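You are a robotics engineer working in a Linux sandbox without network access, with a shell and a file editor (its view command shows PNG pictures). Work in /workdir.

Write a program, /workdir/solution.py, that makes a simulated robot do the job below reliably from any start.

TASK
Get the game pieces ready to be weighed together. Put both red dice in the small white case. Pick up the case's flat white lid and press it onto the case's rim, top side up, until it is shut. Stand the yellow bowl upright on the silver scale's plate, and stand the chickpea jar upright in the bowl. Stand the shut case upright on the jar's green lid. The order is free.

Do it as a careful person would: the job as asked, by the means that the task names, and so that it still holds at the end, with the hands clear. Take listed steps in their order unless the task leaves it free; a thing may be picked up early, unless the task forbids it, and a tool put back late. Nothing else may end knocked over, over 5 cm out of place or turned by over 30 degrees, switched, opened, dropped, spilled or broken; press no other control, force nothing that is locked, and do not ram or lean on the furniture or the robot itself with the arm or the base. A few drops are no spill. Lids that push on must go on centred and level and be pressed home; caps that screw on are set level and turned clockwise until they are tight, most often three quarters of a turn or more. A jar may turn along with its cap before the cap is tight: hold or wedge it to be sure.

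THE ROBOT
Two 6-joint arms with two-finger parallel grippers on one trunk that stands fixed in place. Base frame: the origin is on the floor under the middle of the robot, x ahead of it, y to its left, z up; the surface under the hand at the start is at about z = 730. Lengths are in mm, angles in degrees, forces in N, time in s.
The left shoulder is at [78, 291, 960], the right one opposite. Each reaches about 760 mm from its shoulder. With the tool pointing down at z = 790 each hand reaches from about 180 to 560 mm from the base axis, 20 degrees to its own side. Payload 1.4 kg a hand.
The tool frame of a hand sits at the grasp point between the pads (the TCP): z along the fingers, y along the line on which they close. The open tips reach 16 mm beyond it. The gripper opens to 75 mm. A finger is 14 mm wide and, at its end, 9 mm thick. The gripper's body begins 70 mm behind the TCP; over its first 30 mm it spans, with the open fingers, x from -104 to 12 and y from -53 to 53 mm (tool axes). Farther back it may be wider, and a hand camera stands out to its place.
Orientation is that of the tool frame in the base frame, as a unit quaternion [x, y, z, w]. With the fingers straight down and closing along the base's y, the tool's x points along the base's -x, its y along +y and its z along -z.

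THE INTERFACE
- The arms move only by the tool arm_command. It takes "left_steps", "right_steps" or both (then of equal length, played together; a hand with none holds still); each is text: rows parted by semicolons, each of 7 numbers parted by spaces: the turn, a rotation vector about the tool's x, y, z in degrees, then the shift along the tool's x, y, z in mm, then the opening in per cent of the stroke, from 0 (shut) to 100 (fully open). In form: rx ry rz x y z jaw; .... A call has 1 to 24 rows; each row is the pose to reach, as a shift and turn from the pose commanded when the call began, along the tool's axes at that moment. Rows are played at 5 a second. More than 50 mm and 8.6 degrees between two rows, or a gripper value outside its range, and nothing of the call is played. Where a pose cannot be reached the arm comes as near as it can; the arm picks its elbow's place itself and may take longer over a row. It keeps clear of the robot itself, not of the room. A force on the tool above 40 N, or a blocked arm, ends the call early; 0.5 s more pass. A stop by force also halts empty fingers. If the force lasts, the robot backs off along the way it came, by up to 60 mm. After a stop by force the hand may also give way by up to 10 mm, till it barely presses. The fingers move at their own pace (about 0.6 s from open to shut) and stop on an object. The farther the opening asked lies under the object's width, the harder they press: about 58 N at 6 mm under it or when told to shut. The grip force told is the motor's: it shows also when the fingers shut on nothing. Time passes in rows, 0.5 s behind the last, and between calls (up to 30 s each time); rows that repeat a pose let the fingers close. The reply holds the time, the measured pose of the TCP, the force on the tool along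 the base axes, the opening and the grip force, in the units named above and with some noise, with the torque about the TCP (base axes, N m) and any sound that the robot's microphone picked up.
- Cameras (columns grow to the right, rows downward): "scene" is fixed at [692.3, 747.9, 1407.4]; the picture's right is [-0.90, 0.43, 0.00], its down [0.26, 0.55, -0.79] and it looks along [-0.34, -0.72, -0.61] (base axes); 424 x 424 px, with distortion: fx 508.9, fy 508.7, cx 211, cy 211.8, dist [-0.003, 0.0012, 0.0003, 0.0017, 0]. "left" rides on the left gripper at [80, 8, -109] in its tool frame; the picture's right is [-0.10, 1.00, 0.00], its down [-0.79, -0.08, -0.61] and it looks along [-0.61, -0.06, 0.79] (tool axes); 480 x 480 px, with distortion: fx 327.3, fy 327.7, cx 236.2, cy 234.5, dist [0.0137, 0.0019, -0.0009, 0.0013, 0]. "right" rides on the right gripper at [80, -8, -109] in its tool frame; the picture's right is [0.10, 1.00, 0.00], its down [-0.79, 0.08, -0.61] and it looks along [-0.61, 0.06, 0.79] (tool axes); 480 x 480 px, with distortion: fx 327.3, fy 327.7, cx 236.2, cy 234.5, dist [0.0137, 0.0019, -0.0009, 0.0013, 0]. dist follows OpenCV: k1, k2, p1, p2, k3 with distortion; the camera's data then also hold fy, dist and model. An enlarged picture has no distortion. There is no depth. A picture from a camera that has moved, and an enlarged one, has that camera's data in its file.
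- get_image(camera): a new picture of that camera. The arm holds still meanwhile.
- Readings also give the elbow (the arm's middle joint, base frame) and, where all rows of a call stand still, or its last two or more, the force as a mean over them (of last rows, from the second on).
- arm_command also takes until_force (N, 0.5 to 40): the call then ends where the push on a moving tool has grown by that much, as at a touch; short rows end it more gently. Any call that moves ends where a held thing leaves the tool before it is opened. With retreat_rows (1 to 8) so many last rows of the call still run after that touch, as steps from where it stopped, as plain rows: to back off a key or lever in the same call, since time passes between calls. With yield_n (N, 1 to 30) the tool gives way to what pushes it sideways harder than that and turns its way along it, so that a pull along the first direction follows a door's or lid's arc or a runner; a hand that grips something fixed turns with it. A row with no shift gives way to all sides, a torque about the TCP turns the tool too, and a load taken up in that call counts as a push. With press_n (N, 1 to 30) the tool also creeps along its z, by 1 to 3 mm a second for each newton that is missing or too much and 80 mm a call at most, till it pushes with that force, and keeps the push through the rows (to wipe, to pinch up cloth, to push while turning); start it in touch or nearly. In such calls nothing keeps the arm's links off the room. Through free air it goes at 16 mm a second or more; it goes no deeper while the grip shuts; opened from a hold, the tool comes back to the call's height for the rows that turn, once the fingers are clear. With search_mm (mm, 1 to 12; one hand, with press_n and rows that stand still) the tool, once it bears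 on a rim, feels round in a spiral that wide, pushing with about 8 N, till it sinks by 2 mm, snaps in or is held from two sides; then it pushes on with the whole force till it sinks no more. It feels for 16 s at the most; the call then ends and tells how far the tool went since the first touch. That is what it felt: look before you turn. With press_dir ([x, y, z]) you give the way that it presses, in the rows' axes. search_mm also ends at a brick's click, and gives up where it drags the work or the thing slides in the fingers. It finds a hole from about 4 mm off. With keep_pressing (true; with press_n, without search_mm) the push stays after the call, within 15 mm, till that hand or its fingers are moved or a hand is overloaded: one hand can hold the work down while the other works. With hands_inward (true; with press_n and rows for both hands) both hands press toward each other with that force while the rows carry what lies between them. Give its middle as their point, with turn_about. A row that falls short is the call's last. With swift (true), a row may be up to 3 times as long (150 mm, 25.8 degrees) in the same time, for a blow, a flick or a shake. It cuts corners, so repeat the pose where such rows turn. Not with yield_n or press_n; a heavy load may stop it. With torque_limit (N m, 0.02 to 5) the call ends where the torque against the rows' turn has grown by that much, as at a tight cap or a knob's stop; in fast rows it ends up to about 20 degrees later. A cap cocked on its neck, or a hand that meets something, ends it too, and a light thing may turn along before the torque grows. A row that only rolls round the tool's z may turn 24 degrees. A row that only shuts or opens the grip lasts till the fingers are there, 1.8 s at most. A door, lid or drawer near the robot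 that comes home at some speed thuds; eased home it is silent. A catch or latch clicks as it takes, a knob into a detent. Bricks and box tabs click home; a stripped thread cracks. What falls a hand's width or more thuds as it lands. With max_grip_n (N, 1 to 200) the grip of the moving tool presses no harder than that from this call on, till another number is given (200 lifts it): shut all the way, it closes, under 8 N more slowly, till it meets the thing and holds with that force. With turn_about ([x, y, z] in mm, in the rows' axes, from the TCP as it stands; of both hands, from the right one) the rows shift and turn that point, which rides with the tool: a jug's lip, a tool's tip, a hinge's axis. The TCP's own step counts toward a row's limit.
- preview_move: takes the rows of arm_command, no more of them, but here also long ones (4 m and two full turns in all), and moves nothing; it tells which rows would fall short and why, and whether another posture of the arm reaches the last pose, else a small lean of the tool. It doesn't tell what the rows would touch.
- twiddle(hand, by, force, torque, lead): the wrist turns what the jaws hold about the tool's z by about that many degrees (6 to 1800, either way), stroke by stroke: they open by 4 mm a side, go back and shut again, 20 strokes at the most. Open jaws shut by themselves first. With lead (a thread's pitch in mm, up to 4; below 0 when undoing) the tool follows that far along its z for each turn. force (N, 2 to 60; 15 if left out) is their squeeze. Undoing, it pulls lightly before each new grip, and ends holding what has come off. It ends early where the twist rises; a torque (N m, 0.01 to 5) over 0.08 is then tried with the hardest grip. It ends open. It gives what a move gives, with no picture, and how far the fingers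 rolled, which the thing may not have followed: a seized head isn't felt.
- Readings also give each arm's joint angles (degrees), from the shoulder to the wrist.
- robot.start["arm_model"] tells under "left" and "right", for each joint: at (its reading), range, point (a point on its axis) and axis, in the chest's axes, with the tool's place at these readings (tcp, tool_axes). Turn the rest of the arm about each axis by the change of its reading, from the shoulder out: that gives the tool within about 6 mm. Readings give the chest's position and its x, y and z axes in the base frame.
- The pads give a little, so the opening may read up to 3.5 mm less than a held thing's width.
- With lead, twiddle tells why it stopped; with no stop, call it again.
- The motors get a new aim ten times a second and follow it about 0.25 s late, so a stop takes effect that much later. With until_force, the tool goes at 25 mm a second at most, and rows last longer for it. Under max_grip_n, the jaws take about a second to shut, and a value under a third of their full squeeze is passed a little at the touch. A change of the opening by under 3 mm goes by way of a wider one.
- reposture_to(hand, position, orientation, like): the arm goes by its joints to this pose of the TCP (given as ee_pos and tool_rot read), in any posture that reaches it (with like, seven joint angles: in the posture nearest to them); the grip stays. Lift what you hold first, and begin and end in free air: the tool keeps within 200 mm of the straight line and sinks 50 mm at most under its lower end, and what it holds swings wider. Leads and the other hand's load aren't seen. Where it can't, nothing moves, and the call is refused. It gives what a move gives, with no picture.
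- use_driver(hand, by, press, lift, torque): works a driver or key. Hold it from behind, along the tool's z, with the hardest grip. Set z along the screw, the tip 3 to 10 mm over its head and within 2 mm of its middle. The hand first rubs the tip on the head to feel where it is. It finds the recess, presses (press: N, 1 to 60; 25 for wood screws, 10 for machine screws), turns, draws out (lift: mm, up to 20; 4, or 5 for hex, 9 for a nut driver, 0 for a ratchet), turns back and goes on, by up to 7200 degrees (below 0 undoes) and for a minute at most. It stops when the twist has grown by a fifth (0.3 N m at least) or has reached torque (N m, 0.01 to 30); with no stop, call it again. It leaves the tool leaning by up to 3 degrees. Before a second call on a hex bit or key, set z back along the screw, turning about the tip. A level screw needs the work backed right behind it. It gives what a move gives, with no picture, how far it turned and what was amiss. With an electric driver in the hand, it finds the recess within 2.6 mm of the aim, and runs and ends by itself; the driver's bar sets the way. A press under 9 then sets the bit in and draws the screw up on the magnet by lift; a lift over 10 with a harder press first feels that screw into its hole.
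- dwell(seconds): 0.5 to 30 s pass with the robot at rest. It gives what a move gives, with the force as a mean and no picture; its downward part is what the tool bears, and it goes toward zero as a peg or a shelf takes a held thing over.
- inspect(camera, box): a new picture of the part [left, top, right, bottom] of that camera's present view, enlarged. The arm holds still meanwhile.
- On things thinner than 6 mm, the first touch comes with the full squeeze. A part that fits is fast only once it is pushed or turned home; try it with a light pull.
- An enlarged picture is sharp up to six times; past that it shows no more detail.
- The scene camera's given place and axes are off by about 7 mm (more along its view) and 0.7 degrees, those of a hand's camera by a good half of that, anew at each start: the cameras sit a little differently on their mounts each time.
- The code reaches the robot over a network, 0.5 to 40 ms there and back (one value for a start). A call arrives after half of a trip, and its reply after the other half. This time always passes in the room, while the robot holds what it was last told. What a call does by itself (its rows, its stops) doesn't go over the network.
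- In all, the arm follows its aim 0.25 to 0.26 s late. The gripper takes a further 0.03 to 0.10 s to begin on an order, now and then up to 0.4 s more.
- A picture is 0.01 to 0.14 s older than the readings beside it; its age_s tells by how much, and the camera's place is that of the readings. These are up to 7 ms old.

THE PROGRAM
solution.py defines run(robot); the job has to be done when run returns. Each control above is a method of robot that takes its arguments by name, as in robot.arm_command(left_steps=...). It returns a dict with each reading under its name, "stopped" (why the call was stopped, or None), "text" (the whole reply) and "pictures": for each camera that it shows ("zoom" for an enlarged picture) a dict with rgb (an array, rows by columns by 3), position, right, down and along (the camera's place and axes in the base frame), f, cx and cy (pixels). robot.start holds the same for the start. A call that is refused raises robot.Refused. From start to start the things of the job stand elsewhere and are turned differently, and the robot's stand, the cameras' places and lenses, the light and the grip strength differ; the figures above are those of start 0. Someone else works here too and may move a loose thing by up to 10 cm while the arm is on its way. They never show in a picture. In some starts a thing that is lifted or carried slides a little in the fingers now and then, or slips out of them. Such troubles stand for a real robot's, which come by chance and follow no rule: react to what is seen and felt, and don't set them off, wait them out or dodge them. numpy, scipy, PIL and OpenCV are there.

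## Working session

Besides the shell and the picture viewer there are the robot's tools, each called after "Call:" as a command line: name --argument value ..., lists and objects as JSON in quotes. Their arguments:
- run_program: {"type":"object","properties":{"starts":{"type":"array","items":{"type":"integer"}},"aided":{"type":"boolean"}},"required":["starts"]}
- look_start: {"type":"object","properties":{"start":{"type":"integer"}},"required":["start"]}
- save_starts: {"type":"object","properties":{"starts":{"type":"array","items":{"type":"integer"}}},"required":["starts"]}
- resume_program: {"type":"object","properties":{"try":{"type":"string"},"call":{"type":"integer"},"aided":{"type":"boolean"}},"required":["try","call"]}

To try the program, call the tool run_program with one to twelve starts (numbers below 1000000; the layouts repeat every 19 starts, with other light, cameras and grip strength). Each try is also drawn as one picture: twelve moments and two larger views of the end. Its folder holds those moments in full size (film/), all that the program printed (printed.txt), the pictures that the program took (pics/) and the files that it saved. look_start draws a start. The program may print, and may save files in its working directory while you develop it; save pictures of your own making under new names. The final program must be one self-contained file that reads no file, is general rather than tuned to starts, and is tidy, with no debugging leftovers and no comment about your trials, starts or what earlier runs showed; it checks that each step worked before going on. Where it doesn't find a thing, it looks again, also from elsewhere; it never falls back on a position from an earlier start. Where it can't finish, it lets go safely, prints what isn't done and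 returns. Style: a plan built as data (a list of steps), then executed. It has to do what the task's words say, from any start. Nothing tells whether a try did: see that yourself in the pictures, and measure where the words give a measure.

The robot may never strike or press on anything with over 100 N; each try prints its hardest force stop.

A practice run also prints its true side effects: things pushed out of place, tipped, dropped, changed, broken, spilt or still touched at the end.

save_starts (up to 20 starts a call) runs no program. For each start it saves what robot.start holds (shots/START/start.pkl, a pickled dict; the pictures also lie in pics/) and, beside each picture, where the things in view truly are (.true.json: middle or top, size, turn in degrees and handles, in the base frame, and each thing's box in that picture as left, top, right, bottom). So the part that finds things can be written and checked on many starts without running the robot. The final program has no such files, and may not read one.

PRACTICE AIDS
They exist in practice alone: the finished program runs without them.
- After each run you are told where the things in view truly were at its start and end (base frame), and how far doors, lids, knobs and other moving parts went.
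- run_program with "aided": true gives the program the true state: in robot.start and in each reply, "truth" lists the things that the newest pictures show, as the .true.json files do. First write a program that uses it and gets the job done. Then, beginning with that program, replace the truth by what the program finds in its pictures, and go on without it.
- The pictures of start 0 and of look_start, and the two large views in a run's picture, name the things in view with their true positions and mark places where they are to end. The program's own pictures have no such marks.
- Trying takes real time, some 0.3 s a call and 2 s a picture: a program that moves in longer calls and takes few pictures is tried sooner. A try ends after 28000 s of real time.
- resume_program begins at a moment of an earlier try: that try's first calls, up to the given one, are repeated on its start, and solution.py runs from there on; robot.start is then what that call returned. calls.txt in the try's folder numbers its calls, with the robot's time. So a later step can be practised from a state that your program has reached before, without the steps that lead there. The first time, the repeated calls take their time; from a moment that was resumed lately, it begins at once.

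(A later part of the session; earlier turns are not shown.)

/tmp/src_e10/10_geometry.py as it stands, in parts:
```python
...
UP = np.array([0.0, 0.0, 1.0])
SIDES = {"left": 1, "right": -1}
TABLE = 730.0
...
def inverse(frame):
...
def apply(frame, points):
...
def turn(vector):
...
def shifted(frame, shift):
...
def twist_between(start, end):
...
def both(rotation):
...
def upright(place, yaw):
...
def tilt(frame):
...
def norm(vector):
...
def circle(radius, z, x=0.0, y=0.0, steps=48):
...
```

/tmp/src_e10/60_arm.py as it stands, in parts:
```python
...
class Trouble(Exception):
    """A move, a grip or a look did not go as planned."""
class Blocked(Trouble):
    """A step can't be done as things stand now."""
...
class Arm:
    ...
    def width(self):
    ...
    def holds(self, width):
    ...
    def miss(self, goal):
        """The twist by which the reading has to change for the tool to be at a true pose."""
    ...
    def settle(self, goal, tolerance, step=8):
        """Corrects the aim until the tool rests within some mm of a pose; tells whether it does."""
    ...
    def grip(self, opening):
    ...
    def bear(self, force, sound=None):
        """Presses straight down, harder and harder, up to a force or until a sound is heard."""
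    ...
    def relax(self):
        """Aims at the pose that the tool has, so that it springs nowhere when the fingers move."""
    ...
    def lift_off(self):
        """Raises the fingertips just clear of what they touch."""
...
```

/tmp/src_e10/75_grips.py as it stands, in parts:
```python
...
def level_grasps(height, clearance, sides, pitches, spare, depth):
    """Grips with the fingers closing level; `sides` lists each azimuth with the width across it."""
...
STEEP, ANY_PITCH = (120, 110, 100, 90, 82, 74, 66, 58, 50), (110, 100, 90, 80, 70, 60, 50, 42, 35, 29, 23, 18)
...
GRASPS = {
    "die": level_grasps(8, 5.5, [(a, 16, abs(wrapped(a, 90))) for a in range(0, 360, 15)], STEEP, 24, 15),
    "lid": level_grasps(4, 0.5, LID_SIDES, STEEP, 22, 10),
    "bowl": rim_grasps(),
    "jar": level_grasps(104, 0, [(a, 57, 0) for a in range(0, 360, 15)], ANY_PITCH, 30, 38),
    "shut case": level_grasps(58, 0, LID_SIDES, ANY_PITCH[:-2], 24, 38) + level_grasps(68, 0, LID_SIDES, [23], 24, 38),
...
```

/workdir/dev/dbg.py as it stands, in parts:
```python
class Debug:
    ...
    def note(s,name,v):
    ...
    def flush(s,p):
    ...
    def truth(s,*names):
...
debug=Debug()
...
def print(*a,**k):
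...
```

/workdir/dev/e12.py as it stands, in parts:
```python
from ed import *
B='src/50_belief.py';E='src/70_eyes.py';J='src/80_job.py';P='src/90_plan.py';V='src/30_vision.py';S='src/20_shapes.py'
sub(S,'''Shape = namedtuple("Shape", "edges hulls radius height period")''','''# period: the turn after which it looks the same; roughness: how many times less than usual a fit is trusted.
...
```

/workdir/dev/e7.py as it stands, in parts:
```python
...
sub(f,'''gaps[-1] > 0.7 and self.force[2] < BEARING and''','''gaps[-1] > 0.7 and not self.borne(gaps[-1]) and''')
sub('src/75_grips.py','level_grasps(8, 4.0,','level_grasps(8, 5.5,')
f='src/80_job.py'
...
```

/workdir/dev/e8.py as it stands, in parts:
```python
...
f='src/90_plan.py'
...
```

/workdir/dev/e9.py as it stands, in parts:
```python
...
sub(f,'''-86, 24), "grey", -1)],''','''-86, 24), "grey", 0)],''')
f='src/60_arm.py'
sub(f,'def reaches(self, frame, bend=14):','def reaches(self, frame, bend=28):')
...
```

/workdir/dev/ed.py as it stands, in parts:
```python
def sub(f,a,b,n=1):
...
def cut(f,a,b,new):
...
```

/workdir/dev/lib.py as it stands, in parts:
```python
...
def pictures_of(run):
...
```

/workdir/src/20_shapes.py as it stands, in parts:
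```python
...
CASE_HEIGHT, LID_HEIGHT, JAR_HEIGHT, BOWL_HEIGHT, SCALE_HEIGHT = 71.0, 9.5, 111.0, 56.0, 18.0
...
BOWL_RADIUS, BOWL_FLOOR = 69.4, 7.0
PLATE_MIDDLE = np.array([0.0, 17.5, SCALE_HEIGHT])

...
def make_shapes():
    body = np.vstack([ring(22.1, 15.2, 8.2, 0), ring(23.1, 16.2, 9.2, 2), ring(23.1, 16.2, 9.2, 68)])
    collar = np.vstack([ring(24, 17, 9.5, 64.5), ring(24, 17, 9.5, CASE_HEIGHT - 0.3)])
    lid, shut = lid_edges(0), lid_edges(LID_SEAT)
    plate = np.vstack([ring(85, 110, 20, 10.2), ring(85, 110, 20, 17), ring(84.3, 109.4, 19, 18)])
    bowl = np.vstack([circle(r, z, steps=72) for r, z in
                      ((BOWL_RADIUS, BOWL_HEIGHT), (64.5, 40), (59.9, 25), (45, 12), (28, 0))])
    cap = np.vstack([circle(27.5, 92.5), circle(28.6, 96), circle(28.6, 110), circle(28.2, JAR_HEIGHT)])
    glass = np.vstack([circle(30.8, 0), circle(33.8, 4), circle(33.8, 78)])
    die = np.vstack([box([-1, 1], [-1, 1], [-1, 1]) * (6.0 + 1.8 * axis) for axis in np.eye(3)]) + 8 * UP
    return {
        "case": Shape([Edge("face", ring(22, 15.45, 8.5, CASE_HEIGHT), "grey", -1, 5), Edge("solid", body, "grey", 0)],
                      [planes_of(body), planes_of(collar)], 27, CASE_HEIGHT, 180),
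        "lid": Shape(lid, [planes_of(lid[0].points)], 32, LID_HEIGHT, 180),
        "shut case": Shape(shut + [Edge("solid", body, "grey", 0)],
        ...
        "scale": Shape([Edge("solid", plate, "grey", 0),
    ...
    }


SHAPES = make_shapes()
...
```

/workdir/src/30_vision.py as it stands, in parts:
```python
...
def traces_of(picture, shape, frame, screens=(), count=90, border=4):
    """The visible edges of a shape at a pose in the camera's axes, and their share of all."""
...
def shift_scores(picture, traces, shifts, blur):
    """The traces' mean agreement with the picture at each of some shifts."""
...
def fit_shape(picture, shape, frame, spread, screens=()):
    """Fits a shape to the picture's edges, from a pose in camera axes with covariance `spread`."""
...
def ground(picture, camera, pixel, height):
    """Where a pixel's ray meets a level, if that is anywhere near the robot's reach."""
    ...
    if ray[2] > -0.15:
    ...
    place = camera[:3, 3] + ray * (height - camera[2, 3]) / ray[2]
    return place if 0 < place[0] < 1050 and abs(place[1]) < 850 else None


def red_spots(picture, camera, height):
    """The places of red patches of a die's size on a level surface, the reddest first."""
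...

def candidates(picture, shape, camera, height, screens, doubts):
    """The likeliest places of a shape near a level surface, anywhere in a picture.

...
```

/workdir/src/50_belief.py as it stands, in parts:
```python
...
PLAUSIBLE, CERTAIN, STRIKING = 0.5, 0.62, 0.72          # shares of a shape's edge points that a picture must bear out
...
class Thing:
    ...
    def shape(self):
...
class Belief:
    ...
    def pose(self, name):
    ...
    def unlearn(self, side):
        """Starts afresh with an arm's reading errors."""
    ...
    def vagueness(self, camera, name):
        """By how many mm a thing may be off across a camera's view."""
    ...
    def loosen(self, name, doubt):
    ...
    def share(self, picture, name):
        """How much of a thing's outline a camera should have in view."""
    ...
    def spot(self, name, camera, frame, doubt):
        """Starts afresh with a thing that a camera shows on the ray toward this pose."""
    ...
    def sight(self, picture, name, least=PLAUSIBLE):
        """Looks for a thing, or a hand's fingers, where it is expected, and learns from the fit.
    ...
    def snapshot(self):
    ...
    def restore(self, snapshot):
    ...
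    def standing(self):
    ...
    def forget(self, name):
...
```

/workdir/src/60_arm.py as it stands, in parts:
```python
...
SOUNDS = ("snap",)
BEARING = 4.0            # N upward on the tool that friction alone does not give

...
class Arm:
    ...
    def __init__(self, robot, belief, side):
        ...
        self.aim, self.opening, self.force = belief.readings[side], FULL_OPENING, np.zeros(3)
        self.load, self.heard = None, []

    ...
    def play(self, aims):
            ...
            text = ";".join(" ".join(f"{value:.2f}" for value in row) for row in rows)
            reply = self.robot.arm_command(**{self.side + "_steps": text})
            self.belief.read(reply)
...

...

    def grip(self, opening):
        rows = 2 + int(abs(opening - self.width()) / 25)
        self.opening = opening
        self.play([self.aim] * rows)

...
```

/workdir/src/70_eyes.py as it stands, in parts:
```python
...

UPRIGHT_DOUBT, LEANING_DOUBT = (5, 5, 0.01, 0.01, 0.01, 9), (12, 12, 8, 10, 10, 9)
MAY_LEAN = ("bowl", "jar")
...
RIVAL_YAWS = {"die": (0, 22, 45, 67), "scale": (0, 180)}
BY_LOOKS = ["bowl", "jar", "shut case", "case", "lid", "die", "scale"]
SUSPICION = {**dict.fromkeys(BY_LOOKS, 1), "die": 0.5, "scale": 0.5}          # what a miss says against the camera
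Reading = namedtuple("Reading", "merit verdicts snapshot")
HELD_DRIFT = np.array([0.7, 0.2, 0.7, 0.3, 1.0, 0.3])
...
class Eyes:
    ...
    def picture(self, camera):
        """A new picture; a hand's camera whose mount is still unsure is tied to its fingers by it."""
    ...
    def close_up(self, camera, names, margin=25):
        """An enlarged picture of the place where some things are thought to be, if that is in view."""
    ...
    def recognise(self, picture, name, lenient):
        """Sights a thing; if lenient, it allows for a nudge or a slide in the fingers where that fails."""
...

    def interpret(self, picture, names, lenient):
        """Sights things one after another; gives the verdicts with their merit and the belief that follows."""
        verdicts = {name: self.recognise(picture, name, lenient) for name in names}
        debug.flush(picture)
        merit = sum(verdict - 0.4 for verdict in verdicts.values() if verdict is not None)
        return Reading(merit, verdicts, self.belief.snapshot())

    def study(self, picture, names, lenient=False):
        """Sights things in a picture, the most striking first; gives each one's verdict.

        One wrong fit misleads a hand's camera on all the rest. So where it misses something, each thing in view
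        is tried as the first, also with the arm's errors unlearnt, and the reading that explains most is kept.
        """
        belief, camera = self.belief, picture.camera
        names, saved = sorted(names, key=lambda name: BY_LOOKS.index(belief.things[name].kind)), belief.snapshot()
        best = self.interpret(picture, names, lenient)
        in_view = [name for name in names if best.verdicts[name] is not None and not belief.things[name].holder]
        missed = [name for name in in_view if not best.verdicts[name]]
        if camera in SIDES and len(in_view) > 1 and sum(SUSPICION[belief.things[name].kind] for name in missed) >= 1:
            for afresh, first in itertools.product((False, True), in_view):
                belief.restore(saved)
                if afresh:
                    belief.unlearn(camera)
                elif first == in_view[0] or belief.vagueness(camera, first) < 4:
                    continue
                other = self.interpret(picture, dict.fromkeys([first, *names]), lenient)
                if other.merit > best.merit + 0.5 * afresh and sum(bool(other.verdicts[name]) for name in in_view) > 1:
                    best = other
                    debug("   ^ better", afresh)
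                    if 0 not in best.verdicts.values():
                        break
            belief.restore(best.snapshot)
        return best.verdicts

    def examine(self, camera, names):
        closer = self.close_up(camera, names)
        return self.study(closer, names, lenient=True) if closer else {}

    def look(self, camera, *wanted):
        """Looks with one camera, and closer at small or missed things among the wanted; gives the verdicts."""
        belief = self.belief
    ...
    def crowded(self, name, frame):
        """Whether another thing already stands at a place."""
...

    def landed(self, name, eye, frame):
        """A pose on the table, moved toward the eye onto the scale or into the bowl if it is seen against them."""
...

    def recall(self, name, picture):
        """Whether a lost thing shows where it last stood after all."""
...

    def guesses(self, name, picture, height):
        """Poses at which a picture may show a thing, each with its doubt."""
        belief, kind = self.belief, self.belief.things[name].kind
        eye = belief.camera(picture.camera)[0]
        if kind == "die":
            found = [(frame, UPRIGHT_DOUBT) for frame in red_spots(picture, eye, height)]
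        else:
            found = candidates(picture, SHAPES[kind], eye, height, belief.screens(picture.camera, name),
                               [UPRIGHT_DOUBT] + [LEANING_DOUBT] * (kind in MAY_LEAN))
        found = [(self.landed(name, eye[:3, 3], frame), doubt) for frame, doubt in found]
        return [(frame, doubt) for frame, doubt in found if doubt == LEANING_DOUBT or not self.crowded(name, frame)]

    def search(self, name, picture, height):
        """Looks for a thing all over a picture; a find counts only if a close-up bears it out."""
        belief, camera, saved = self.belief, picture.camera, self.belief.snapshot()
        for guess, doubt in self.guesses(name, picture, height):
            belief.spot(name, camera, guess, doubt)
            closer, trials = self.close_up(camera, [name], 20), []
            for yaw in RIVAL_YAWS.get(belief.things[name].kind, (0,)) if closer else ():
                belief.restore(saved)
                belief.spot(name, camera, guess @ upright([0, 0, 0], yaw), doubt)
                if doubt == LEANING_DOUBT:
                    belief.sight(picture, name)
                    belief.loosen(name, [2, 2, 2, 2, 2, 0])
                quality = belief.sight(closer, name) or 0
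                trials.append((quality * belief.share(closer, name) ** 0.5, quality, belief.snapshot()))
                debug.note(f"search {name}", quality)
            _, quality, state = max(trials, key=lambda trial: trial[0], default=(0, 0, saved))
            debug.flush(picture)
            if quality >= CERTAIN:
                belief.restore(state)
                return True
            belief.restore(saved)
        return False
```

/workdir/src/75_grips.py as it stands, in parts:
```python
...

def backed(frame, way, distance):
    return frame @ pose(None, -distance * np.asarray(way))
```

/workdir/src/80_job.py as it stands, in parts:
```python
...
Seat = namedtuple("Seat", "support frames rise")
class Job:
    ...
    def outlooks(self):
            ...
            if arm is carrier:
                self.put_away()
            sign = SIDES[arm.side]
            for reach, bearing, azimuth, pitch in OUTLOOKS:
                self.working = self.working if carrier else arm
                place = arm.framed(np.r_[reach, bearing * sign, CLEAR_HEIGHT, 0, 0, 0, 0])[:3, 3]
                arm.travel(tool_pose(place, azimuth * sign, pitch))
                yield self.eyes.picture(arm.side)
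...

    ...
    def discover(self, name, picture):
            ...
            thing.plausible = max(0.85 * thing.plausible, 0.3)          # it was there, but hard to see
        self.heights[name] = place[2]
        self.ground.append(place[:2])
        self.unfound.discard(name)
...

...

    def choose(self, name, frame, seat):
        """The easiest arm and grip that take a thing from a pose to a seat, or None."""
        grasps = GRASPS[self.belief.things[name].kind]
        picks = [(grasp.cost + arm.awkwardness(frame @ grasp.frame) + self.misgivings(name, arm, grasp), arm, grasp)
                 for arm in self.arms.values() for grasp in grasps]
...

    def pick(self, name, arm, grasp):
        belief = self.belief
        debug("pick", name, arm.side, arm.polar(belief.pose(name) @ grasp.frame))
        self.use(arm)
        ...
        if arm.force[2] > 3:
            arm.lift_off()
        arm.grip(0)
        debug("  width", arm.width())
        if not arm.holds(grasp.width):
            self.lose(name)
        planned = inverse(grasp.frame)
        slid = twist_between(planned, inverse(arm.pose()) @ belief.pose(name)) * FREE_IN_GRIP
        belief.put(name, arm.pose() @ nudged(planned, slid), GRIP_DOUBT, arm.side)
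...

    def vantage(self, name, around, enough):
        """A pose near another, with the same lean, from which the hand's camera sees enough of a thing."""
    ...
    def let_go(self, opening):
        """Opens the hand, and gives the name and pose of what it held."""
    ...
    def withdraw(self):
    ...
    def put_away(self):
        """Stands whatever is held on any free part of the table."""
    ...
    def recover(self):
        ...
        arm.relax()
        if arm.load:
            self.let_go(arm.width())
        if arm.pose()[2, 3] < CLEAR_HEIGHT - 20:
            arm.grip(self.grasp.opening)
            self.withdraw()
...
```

```bash
cd /workdir/dev; cp -r ../src /tmp/src_e12; cat > e13.py <<'EOF'
from ed import *
B='src/50_belief.py';E='src/70_eyes.py';J='src/80_job.py';P='src/90_plan.py';V='src/30_vision.py';S='src/20_shapes.py';A='src/60_arm.py';G='src/75_grips.py'
sub(S,'''PLATE_MIDDLE =''','''JAR_RADIUS, JAR_GRIP = 33.8, 102.0
LYING = pose(turn([0, 90, 0]), [-JAR_HEIGHT / 2, 0, JAR_RADIUS])          # the jar on its side
PLATE_MIDDLE =''')
sub(S,'circle(33.8, 4), circle(33.8, 78)','circle(JAR_RADIUS, 4), circle(JAR_RADIUS, 78)')
sub(V,'''    return place if 0 < place[0] < 1050 and abs(place[1]) < 850 else None''','''    return place if place[0] > 0 and np.hypot(place[0] - 60, abs(place[1]) - 300) < 850 else None''')
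cut(V,'def candidates(',None,'''def candidates(picture, shape, camera, height, screens, posture):
    """The likeliest upright frames on a level, anywhere in a picture, that bear a shape in some posture."""
    view, found, cell = inverse(camera), [], 60
    rise = apply(posture.frame, UP * shape.height / 2)[2]
    for u in range(cell // 2, picture.size + cell // 2, cell):
        for v in range(cell // 2, picture.size + cell // 2, cell):
            middle = ground(picture, camera, [u, v], height + rise)
            if middle is None:
                continue
            size = shape.radius * picture.focus[0] / apply(view, middle)[2]
            blur = 1.0 if size < 20 else 1.6 if size < 35 else 2.5 if size < 60 else 4.0
            span = np.arange(-cell / 2, cell / 2, max(blur, 1.5))
            shifts = np.stack(np.meshgrid(span, span), -1).reshape(-1, 2)
            best = (0.0, None, 0)
            for yaw in np.arange(0, 360 if tilt(posture.frame) else shape.period or 1, 15):
                frame = view @ upright(middle - UP * rise, yaw) @ posture.frame
                traces = traces_of(picture, shape, frame, (), 28, -cell)[0]
                if traces:
                    scores = shift_scores(picture, traces, shifts, blur)
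                    best = max(best, (scores.max(), shifts[scores.argmax()], yaw), key=lambda b: b[0])
            middle = None if best[1] is None else ground(picture, camera, best[1] + [u, v], height + rise)
            if middle is not None:
                found.append((best[0], upright(middle - UP * rise, best[2])))
    fits, loose = [], both(view[:3, :3]) @ np.diag(np.maximum(posture.doubt, [6, 6, 4, 1, 1, 0]))
    for _, frame in sorted(found, key=lambda f: -f[0])[:14]:
        seen = view @ frame @ posture.frame
        fit = fit_shape(picture, shape, seen, loose @ loose.T, screens)
        if fit and fit.quality > 0.4 and traces_of(picture, shape, seen, screens)[1] > 0.4:
            fits.append((fit.quality, frame))
    result = []
    for _, frame in sorted(fits, key=lambda f: -f[0]):
        if all(norm(twist_between(frame, other)) > 15 for other in result):
            result.append(frame)
    return result[:3]
''')
cut(E,'UPRIGHT_DOUBT,','FINE =','''Posture = namedtuple("Posture", "frame doubt")
UPRIGHT, LEANING = Posture(np.eye(4), (5, 5, 0.01, 0.01, 0.01, 9)), Posture(np.eye(4), (12, 12, 8, 10, 10, 9))
POSTURES = {"bowl": [UPRIGHT, LEANING], "jar": [UPRIGHT, Posture(LYING, (10, 10, 2, 1, 1, 9)), LEANING]}
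# What a thing may come to stand on: its height and its half sides.
TOPS = {"jar": (JAR_HEIGHT, [25, 25]), "bowl": (BOWL_FLOOR, [30, 30]), "scale": (SCALE_HEIGHT, [85, 110])}
''')
cut(E,'    def landed(','    def recall(','''    def landed(self, name, frame, way):
        """A pose on the table, moved along an upward way onto the first thing that would bear it there."""
        belief = self.belief
        for support, (top, half) in TOPS.items():
            if support != name and support in belief.standing() and tilt(belief.pose(support)) < 10:
                rise = belief.pose(support)[2, 3] + top - frame[2, 3]
                raised = shifted(frame, way * rise / way[2])
                if rise > 3 and (np.abs((inverse(belief.pose(support)) @ raised)[:2, 3]) < half).all():
                    return raised
        return frame

''')
cut(E,'    def guesses(',None,'''    def guesses(self, name, picture, height):
        """Yields poses at which a picture may show a thing, each with its posture."""
        belief, kind = self.belief, self.belief.things[name].kind
        eye, screens = belief.camera(picture.camera)[0], belief.screens(picture.camera, name)
        for posture in POSTURES.get(kind, [UPRIGHT]):
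            for frame in red_spots(picture, eye, height) if kind == "die" \\
                    else candidates(picture, SHAPES[kind], eye, height, screens, posture):
                middle = apply(frame @ posture.frame, UP * SHAPES[kind].height / 2)
                frame = self.landed(name, frame, eye[:3, 3] - middle)
                if posture is not UPRIGHT or not self.crowded(name, frame):
                    yield frame @ posture.frame, posture

    def search(self, name, picture, height):
        """Looks for a thing all over a picture; a find counts only if a close-up bears it out."""
        belief, camera, saved = self.belief, picture.camera, self.belief.snapshot()
        for guess, posture in self.guesses(name, picture, height):
            belief.spot(name, camera, guess, posture.doubt)
            closer, trials = self.close_up(camera, [name], 20), []
            for yaw in RIVAL_YAWS.get(belief.things[name].kind, (0,)) if closer else ():
                belief.restore(saved)
                belief.spot(name, camera, guess @ upright([0, 0, 0], yaw), posture.doubt)
                if posture is not UPRIGHT:
                    belief.sight(picture, name)
                    belief.loosen(name, np.divide(posture.doubt, 5))
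                quality = belief.sight(closer, name) or 0
                trials.append((quality - max(0, 0.7 - belief.share(closer, name)) / 2, belief.snapshot()))
                debug.note(f"search {name}", quality)
            merit, state = max(trials, key=lambda trial: trial[0], default=(0, saved))
            debug.flush(picture)
            if merit >= CERTAIN:
                belief.restore(state)
                return True
            belief.restore(saved)
        return False
''')
cut(E,'    def interpret(','    def examine','''    def interpret(self, picture, names, lenient):
        """Sights things one after another; gives the verdicts, their merit and what follows from them."""
        belief = self.belief
        verdicts = {name: self.recognise(picture, name, lenient) for name in names}
        debug.flush(picture)
        view = inverse(belief.camera(picture.camera)[0])
        return Reading(verdicts, sum(verdict - 0.4 for verdict in verdicts.values() if verdict is not None),
                       {name: (view @ belief.pose(name))[:2, 3] for name in names}, belief.snapshot())

    def study(self, picture, names, lenient=False):
        """Sights things in a picture, the most striking first; gives each one's verdict.

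        One wrong fit misleads a hand's camera on all the rest. So where it misses something, each thing in view
        is tried as the first, also with the arm's errors unlearnt. Such a reading is kept if it explains more,
        and has a missed thing clearly elsewhere.
        """
        belief, camera, saved = self.belief, picture.camera, self.belief.snapshot()
        names = sorted(names, key=lambda name: BY_LOOKS.index(belief.things[name].kind))
        best = plain = self.interpret(picture, names, lenient)
        in_view = [name for name in names if plain.verdicts[name] is not None and not belief.things[name].holder]
        missed = [name for name in in_view if not plain.verdicts[name]]
        if camera in SIDES and len(in_view) > 1 and sum(SUSPICION[belief.things[name].kind] for name in missed) >= 1:
            for afresh, first in itertools.product((False, True), in_view):
                belief.restore(saved)
                if afresh:
                    belief.unlearn(camera)
                elif first == in_view[0] or belief.vagueness(camera, first) < 4:
                    continue
                other = self.interpret(picture, list(dict.fromkeys([first, *names])), lenient)
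                found = [name for name in in_view if other.verdicts[name]]
                elsewhere = any(norm(other.places[name] - plain.places[name]) > 8 for name in found if name in missed)
                if elsewhere and len(found) > 1 and other.merit > best.merit + 0.5 * afresh:
                    best = other
                    debug("   ^ better", afresh)
                    if found == in_view:
                        break
            belief.restore(best.snapshot)
        return best.verdicts

''')
sub(E,'"merit verdicts snapshot"','"verdicts merit places snapshot"')
# the arm: a limit on the grip
sub(A,'''        self.load, self.heard = None, []''','''        self.load, self.heard, self.limits = None, [], {}''')
sub(A,'''self.robot.arm_command(**{self.side + "_steps": text})''','''self.robot.arm_command(**{self.side + "_steps": text}, **self.limits)''')
sub(A,'''    def grip(self, opening):
        rows = 2 + int(abs(opening - self.width()) / 25)
        self.opening = opening
''','''    def grip(self, opening, light=False):
        rows = 2 + int(abs(opening - self.width()) / 25) + 5 * light
        self.limits = {"max_grip_n": LIGHT_GRIP} if light else dict.fromkeys(self.limits, 200)
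        self.opening = opening
''')
sub(A,'''BEARING = 4.0 ''','''LIGHT_GRIP = 9.0         # N, in which a heavy thing swivels
BEARING = 4.0 ''')
sub(G,'''

def backed(''','''RAISING_GRASPS = [
    grasp._replace(frame=inverse(LYING) @ shifted(grasp.frame, [JAR_GRIP - JAR_HEIGHT / 2, 0, 0]))
    for grasp in level_grasps(JAR_RADIUS, 0, [(0, 57, 0), (180, 57, 0)], ANY_PITCH[:-3], 30, 50)]


def backed(''')
sub(J,'''    def choose(self, name, frame, seat):
        """The easiest arm and grip that take a thing from a pose to a seat, or None."""
        grasps = GRASPS[self.belief.things[name].kind]
''','''    def choose(self, name, frame, seat, grasps=None):
        """The easiest arm and grip that take a thing from a pose to a seat, or None."""
        grasps = grasps or GRASPS[self.belief.things[name].kind]
''')
sub(J,'''        self.put_away()
        choice = self.choose(name, self.belief.pose(name), seat)
''','''        self.put_away()
        if tilt(self.belief.pose(name)) > 60:
            self.raise_jar(name)
            raise Trouble(f"the {name} lay on its side")
        choice = self.choose(name, self.belief.pose(name), seat)
''')
sub(J,'''    def pick(self, name, arm, grasp):
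        belief = self.belief
''','''    def approach(self, name, arm, grasp):
        """Brings the open fingers round a thing, looking at it on the way. The grip counts as failed until it holds."""
        belief = self.belief
''')
sub(J,'''            arm.lift_off()
        arm.grip(0)
''','''            arm.lift_off()

    def pick(self, name, arm, grasp):
        belief = self.belief
        self.approach(name, arm, grasp)
        arm.grip(0)
''')
sub(J,'''    def vantage(self''','''    def raise_jar(self, name):
        """Swings the lying jar up by its cap, held so lightly that it swivels while its foot stays down."""
        frame = self.belief.pose(name)

        def swing(angle):
            sine, cosine = np.sin(np.radians(angle)), np.cos(np.radians(angle))
            return UP * (JAR_GRIP * sine + JAR_RADIUS * (cosine - 1)) + frame[:3, 2] * JAR_GRIP * (cosine - 1)

        choice = self.choose(name, frame, Seat(None, [shifted(frame, swing(90))], 30), RAISING_GRASPS)
        if choice is None:
            raise Blocked(f"no grip gets at the lying {name}")
        self.approach(name, *choice)
        arm, start = self.working, self.working.pose()
        self.belief.forget(name)
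        arm.grip(0, light=True)
        for angle in (20, 40, 60, 75, 90):
            if not arm.holds(self.grasp.width):
                raise Trouble(f"the {name} slipped out")
            arm.settle(shifted(start, swing(angle)), 5, 6)
            debug("   swing", angle, arm.miss(shifted(start, swing(angle))), arm.force, arm.width())
            debug.truth(name)
        arm.bear(BEARING)
        arm.relax()
        arm.grip(self.grasp.opening)
        self.withdraw()
        debug.truth(name)
        self.failed.pop()

    def vantage(self''')
sub(J,'''        if arm.load:
            self.let_go(arm.width())
''','''        if arm.load:
            name, frame = self.let_go(arm.width())
            self.heights[name] = self.eyes.landed(name, upright([*frame[:2, 3], TABLE], 0), UP)[2, 3]
''')
sub(J,'''        self.heights[name] = place[2]
''','''        self.heights[name] = place[2] if tilt(self.belief.pose(name)) < 3 else TABLE
''')
EOF
python3 e13.py; for r in 4 9 14; do grep -A12 "^DROP" ../runs/022_start$r/debug.txt | grep -m2 "^   #.* s " | cut -c1-80; done
```

```text
   #77 s bowl-0.17/1.0/-1 case+0.75/1.0/0 scale+0.73/0.7/1
   #78 s bowl-0.04/1.0/-1 (again)+0.86/1.0/6
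   #77 s bowl-0.11/1.0/-1 case-0.20/1.0/-1 scale+0.87/0.9/4
   #78 s bowl-0.04/1.0/-1 (again)+1.00/1.0/6
   #75 s bowl-0.13/1.0/-1 case+0.70/1.0/1 scale+0.92/0.8/1
   #76 s bowl-0.07/1.0/-1 (again)+0.96/1.0/8
```

```bash
cd /workdir/dev; python3 - <<'EOF'
from lib import *
for r in (4,9,14):
    st,P=pictures_of(f'022_start{r}');print(r,[(j,k['camera'][0]) for j,(n,k,_) in enumerate(P) if n=='get_image' and 75<=j<135])
EOF
python3 t_find.py 022_start4 jar 77 | cut -c1-170; cp ../pics/m.png /tmp/a.png;  python3 t_find.py 022_start9 jar 77 | cut -c1-170; cp ../pics/m.png /tmp/b.png; python3 t_find.py 022_start14 jar 75 | cut -c1-170; python3 -c "
import cv2,numpy as np
cv2.imwrite('/workdir/pics/m.png',np.hstack([cv2.imread(f)[:,:480] for f in ('/tmp/a.png','/tmp/b.png','/workdir/pics/m.png')]))"
```

```text
4 [(75, 'l'), (77, 's'), (79, 'l'), (80, 's'), (85, 'r'), (86, 's'), (91, 'l'), (92, 'l'), (99, 'l'), (102, 'l'), (105, 'l'), (106, 'l'), (107, 'r'), (110, 'r'), (115, 'r'), (116, 'r'), (121, 'r'), (124, 'r'), (127, 'r'), (128, 's'), (133, 'l'), (134, 's')]
9 [(75, 'r'), (76, 'r'), (77, 's'), (80, 'r'), (83, 's'), (88, 'l'), (89, 's'), (96, 'l'), (109, 'l'), (116, 'l'), (119, 'l'), (120, 'l'), (123, 'l'), (126, 'r'), (131, 'r'), (134, 'r')]
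14 [(75, 's'), (77, 'r'), (78, 's'), (85, 'l'), (86, 's'), (93, 'l'), (102, 'l'), (103, 'l'), (104, 'l'), (107, 'l'), (108, 'l'), (109, 'r'), (114, 'r'), (123, 'r'), (124, 'r'), (125, 'r'), (128, 'r'), (129, 'r'), (130, 's'), (133, 'l'), (134, 's')]
   #0 s bowl-0.17/1.0/-1 case+0.75/1.0/0 scale+0.73/0.7/1
   #0 s search jar-0.32/1.0/-1
   #0 s search jar-0.14/1.0/-1
   #0 s search jar-0.26/1.0/-1
   #0 s search jar-0.19/0.9/-1
77 False 12.2 False
   #0 s bowl-0.11/1.0/-1 case-0.20/1.0/-1 scale+0.87/0.9/4
   #0 s search jar-0.46/0.9/-1
   #0 s search jar-0.39/0.5/-1
   #0 s search jar-0.17/0.5/-1
   #0 s search jar-0.21/1.0/-1
   #0 s search jar-0.26/1.0/-1
77 False 14.5 False
   #0 s bowl-0.13/1.0/-1 case+0.70/1.0/1 scale+0.92/0.8/1
   #0 s search jar-0.10/0.5/-1
   #0 s search jar-0.20/1.0/-1
   #0 s search jar+0.52/1.0/1
   #0 s search jar-0.33/0.7/-1
   #0 s search jar-0.31/0.7/-1
   #0 s search jar-0.38/0.5/-1
   #0 s search jar-0.21/1.0/-1
75 False 15.5 False
```

View /workdir/pics/m.png

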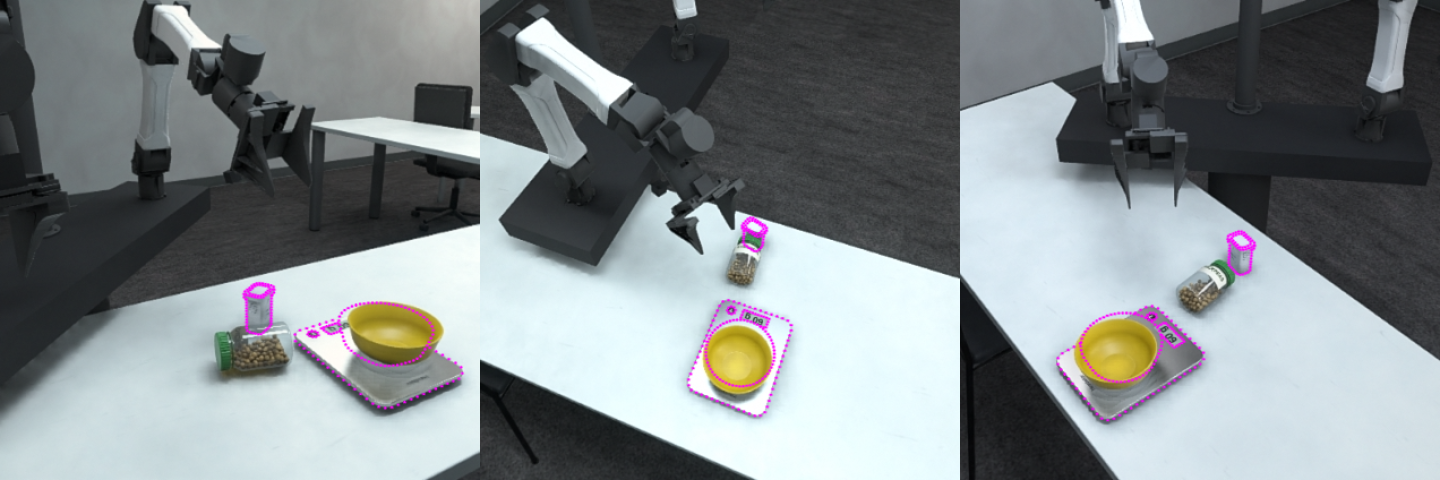

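```bash
cd /workdir; ls; wc -l src/*.py; cat src/10_geometry.py src/20_shapes.py
```

```text
dev
pics
runs
shots
solution.py
src
start0
tab.py
  137 src/10_geometry.py
   97 src/20_shapes.py
  264 src/30_vision.py
   88 src/40_chain.py
  291 src/50_belief.py
  282 src/60_arm.py
  197 src/70_eyes.py
   49 src/75_grips.py
  419 src/80_job.py
  162 src/90_plan.py
 1986 total
"""Put two dice in a case, shut it, and stack bowl, jar and case on a kitchen scale.

Lengths are in mm and angles in degrees; a pose is a 4 x 4 matrix in the base frame.
"""
import copy
import itertools
from collections import namedtuple

import cv2
import numpy as np
from scipy.spatial import ConvexHull
from scipy.spatial.transform import Rotation

# ---------------------------------------------------------------- geometry

UP = np.array([0.0, 0.0, 1.0])
SIDES = {"left": 1, "right": -1}
TABLE = 730.0


def pose(rotation=None, place=(0, 0, 0)):
    result = np.eye(4)
    if rotation is not None:
        result[:3, :3] = rotation
    result[:3, 3] = place
    return result


def inverse(frame):
    return pose(frame[:3, :3].T, -frame[:3, :3].T @ frame[:3, 3])


def apply(frame, points):
    return np.asarray(points, float) @ frame[:3, :3].T + frame[:3, 3]


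def turn(vector):
    return cv2.Rodrigues(np.radians(np.asarray(vector, float)))[0]


def unturn(rotation):
    return np.degrees(Rotation.from_matrix(rotation).as_rotvec())


def nudged(frame, twist):
    """The frame shifted by twist[:3] and turned about its origin by twist[3:]."""
    return pose(turn(twist[3:]) @ frame[:3, :3], frame[:3, 3] + twist[:3])


def shifted(frame, shift):
    return pose(frame[:3, :3], frame[:3, 3] + shift)


def twist_between(start, end):
    return np.r_[end[:3, 3] - start[:3, 3], unturn(end[:3, :3] @ start[:3, :3].T)]


def lever(arm):
    """Carries a small twist from a point to another that lies `arm` away."""
    x, y, z = np.radians(arm)
    result = np.eye(6)
    result[:3, 3:] = [[0, z, -y], [-z, 0, x], [y, -x, 0]]
    return result


def both(rotation):
    return np.kron(np.eye(2), rotation)


def upright(place, yaw):
    return pose(turn(UP * yaw), place)


def heading(vector):
    return np.degrees(np.arctan2(vector[1], vector[0]))


def wrapped(angle, period=360):
    return (angle + period / 2) % period - period / 2


def tilt(frame):
    return np.degrees(np.arccos(np.clip(frame[2, 2], -1, 1)))


def norm(vector):
    return float(np.linalg.norm(vector))


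def tool_pose(place, azimuth, pitch):
    """Fingers closing level, pointing along `azimuth` and `pitch` below the horizon."""
    return pose(turn(UP * azimuth) @ turn([0, 90 + pitch, 0]), place)


def ring(a, b, radius, z, x=0.0, y=0.0, steps=7):
    """A level rectangle with half sides a and b and rounded corners."""
    angle = np.radians((np.arange(4)[:, None] * 90 + np.linspace(0, 90, steps)).ravel())
    sx, sy = np.repeat([1, -1, -1, 1], steps), np.repeat([1, 1, -1, -1], steps)
    return np.c_[x + sx * (a - radius) + radius * np.cos(angle),
                 y + sy * (b - radius) + radius * np.sin(angle), np.full(4 * steps, float(z))]


def circle(radius, z, x=0.0, y=0.0, steps=48):
    angle = np.arange(steps) * 2 * np.pi / steps
    return np.c_[x + radius * np.cos(angle), y + radius * np.sin(angle), np.full(steps, float(z))]


def box(xs, ys, zs):
    return np.array([[x, y, z] for x in xs for y in ys for z in zs], float)


def skin(corners, spacing):
    """Points all over a body with eight corners, given in the order of `box`."""
    grid = corners.reshape(2, 2, 2, 3)
    for axis in range(3):
        first, last = np.take(grid, 0, axis), np.take(grid, 1, axis)
        grid = np.linspace(first, last, int(np.abs(last - first).max() // spacing) + 2, axis=axis)
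    outside = np.ones(grid.shape[:3], bool)
    outside[1:-1, 1:-1, 1:-1] = False
    return grid[outside]


def planes_of(*points):
    return np.unique(ConvexHull(np.vstack(points)).equations.round(4), axis=0)


def screened(planes, eye, points, shrink):
    """Which points a convex body, shrunk by some mm, hides from the eye."""
    near = planes[:, :3] @ eye + planes[:, 3] + shrink
    far = points @ planes[:, :3].T + planes[:, 3] + shrink
    with np.errstate(divide="ignore", invalid="ignore"):
        cut = near / (near - far)
    enters = np.where(near > 0, np.where(far < 0, cut, 2), 0).max(1)
    leaves = np.where((near <= 0) & (far > 0), cut, 1).min(1)
    return enters < leaves


# ---------------------------------------------------------------- shapes

# An edge to look for. kind: "solid" is the outline of the points' hull, "face" a loop on an
# upward face, "brow" the near half of such a loop and "line" an open line. sign: 1 where the
# colour is stronger inside, -1 where it is weaker, 0 where it may be either, 2 for a groove.
# contrast: how many times stronger than the faintest edges it is sure to be.
Edge = namedtuple("Edge", "kind points colour sign contrast", defaults=[1])
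# period: the turn after which it looks the same; roughness: how many times less than usual a fit is trusted.
Shape = namedtuple("Shape", "edges hulls radius height period roughness", defaults=[1])

CASE_HEIGHT, LID_HEIGHT, JAR_HEIGHT, BOWL_HEIGHT, SCALE_HEIGHT = 71.0, 9.5, 111.0, 56.0, 18.0
LID_SEAT = 65.0          # height of a shut lid's lower edge over the case's foot
BOWL_RADIUS, BOWL_FLOOR = 69.4, 7.0
JAR_RADIUS, JAR_GRIP = 33.8, 102.0
LYING = pose(turn([0, 90, 0]), [-JAR_HEIGHT / 2, 0, JAR_RADIUS])          # the jar on its side
PLATE_MIDDLE = np.array([0.0, 17.5, SCALE_HEIGHT])


def lid_edges(z):
    skirt = np.vstack([ring(27.1, 19.0, 10.4, z), ring(27.6, 19.5, 10.9, z + 1),
                       ring(27.6, 19.5, 10.9, z + 8), ring(27.3, 19.2, 10.4, z + 9.2)])
    return [Edge("solid", skirt, "grey", 0),
            Edge("brow", ring(27.6, 19.35, 10.4, z + LID_HEIGHT), "grey", 1),
            Edge("face", ring(20.35, 14.4, 8.3, z + 9.1), "grey", 2)]


def make_shapes():
    body = np.vstack([ring(22.1, 15.2, 8.2, 0), ring(23.1, 16.2, 9.2, 2), ring(23.1, 16.2, 9.2, 68)])
    collar = np.vstack([ring(24, 17, 9.5, 64.5), ring(24, 17, 9.5, CASE_HEIGHT - 0.3)])
    lid, shut = lid_edges(0), lid_edges(LID_SEAT)
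    plate = np.vstack([ring(85, 110, 20, 10.2), ring(85, 110, 20, 17), ring(84.3, 109.4, 19, 18)])
    bowl = np.vstack([circle(r, z, steps=72) for r, z in
                      ((BOWL_RADIUS, BOWL_HEIGHT), (64.5, 40), (59.9, 25), (45, 12), (28, 0))])
    cap = np.vstack([circle(27.5, 92.5), circle(28.6, 96), circle(28.6, 110), circle(28.2, JAR_HEIGHT)])
    glass = np.vstack([circle(30.8, 0), circle(JAR_RADIUS, 4), circle(JAR_RADIUS, 78)])
    die = np.vstack([box([-1, 1], [-1, 1], [-1, 1]) * (6.0 + 1.8 * axis) for axis in np.eye(3)]) + 8 * UP
    return {
        "case": Shape([Edge("face", ring(22, 15.45, 8.5, CASE_HEIGHT), "grey", -1, 5), Edge("solid", body, "grey", 0)],
                      [planes_of(body), planes_of(collar)], 27, CASE_HEIGHT, 180),
        "lid": Shape(lid, [planes_of(lid[0].points)], 32, LID_HEIGHT, 180),
        "shut case": Shape(shut + [Edge("solid", body, "grey", 0)],
                           [planes_of(body), planes_of(shut[0].points)], 32, LID_SEAT + LID_HEIGHT, 180),
        "scale": Shape([Edge("solid", plate, "grey", 0),
                        Edge("face", ring(30.1, 12.1, 0.5, 18, -0.8, -85.7, 2), "grey", 0),
                        Edge("face", circle(9.3, 20, 55.1, -86, 24), "grey", 0)],
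                       [planes_of(plate)], 132, SCALE_HEIGHT, 360, 2.5),
        "bowl": Shape([Edge("solid", bowl, "yellow", 1)], [planes_of(bowl[::3])], 70, BOWL_HEIGHT, 0),
        "jar": Shape([Edge("solid", cap, "green", 1), Edge("brow", circle(28.2, JAR_HEIGHT), "grey", 1),
                      Edge("solid", glass, "grey", 0)],
                     [planes_of(cap[::2]), planes_of(glass[::2], circle(28, 90, steps=24))], 34, JAR_HEIGHT, 0),
        "die": Shape([Edge("solid", die, "dark red", 1)], [planes_of(die)], 11, 16, 90),
    }


SHAPES = make_shapes()

# The gripper in tool axes; a finger's y is counted from its pad.
FINGER_INNER = np.array([[-36, 0, -26], [-27, 0, -12], [-17, 0, 3], [-5, 0, 16], [3, 0, 17]], float)
FINGER_OUTER = np.array([[6, 2.2, 17], [6, 4, 6], [6, 7, -11], [6, 11, -23], [6, 17, -38]], float)
FINGER_CUTS = [[[7, 0, 17], [7, 3, 17], [-6, 0, 17], [-6, 3, 17]],
               [[7, 0, -11], [7, 7, -11], [-28, 0, -11], [-28, 6, -11]],
               [[8, 0, -42], [8, 19, -42], [-62, 0, -42], [-62, 15, -42]],
               [[9, 0, -62], [9, 27, -62], [-96, 0, -54], [-96, 17, -54]]]
FINGER = [np.array(lower + upper, float) for lower, upper in zip(FINGER_CUTS, FINGER_CUTS[1:])]
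PALM = box([-104, 13], [-56, 56], [-104, -63])
WRIST = box([-80, -10], [-35, 35], [-275, -104])
HAND_CAMERA = np.array([[x, y, z] for end in ([(20, -134), (20, -116)], [(110, -128), (94, -101)])
                        for y in (-22, 22) for x, z in end], float)
FINGER_HULLS = {sign: [planes_of(part * [1, sign, 1]) for part in FINGER] for sign in (-1, 1)}
PALM_HULL, WRIST_HULL, CAMERA_HULL = planes_of(PALM), planes_of(WRIST), planes_of(HAND_CAMERA)
LINK_HULL = planes_of(box([-38, 38], [-38, 38], [-30, 295]))
# The beam that carries the shoulders, and the parts of a hand that the robot keeps away from it.
BEAM_FRONT, BEAM_END, BEAM_BOTTOM, BEAM_TOP, BEAM_MARGIN = 160.0, 432.0, 790.0, 855.0, 12.0
BEAM_HULL = planes_of(box([-200, BEAM_FRONT], [-BEAM_END, BEAM_END], [BEAM_BOTTOM, BEAM_TOP]))
HAND_OUTLINE = np.vstack([skin(box([-90, 8], [-53, 53], [-107, -45]), 25), skin(WRIST, 40),
                          skin(box([30, 88], [-16, 16], [-130, -110]), 30), box([-8, 8], [-35, 35], [-15, 16])])


def beam_gap(points):
    x, y, z = points.T
    outside = np.c_[x - BEAM_FRONT, np.abs(y) - BEAM_END, np.maximum(z - BEAM_TOP, BEAM_BOTTOM - z)]
    return (np.linalg.norm(np.maximum(outside, 0), axis=1) + np.minimum(outside.max(1), 0)).min()


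def open_fingers(opening):
    """The outlines of both fingers as their own camera sees them, dark on a lighter ground."""
    line = np.vstack([FINGER_INNER, FINGER_OUTER]) + [0, opening / 2, 0]
    return Shape([Edge("line", line, "grey", -1), Edge("line", (line * [1, -1, 1])[::-1], "grey", -1)],
                 [], 50, 0, 0)


def hand_skin(opening):
    """Points on a hand, and the gap that each has to keep beyond the fingers' own."""
    fingers = np.vstack([skin(FINGER[0], 9), skin(FINGER[1], 13), skin(FINGER[2], 17)]) + [0, opening / 2, 0]
    body = np.vstack([skin(PALM, 26), skin(WRIST, 30), skin(HAND_CAMERA, 20)])
    points = np.vstack([fingers, fingers * [1, -1, 1], body])
    return points, np.clip((5 - points[:, 2]) / 8, 0, 10)
```

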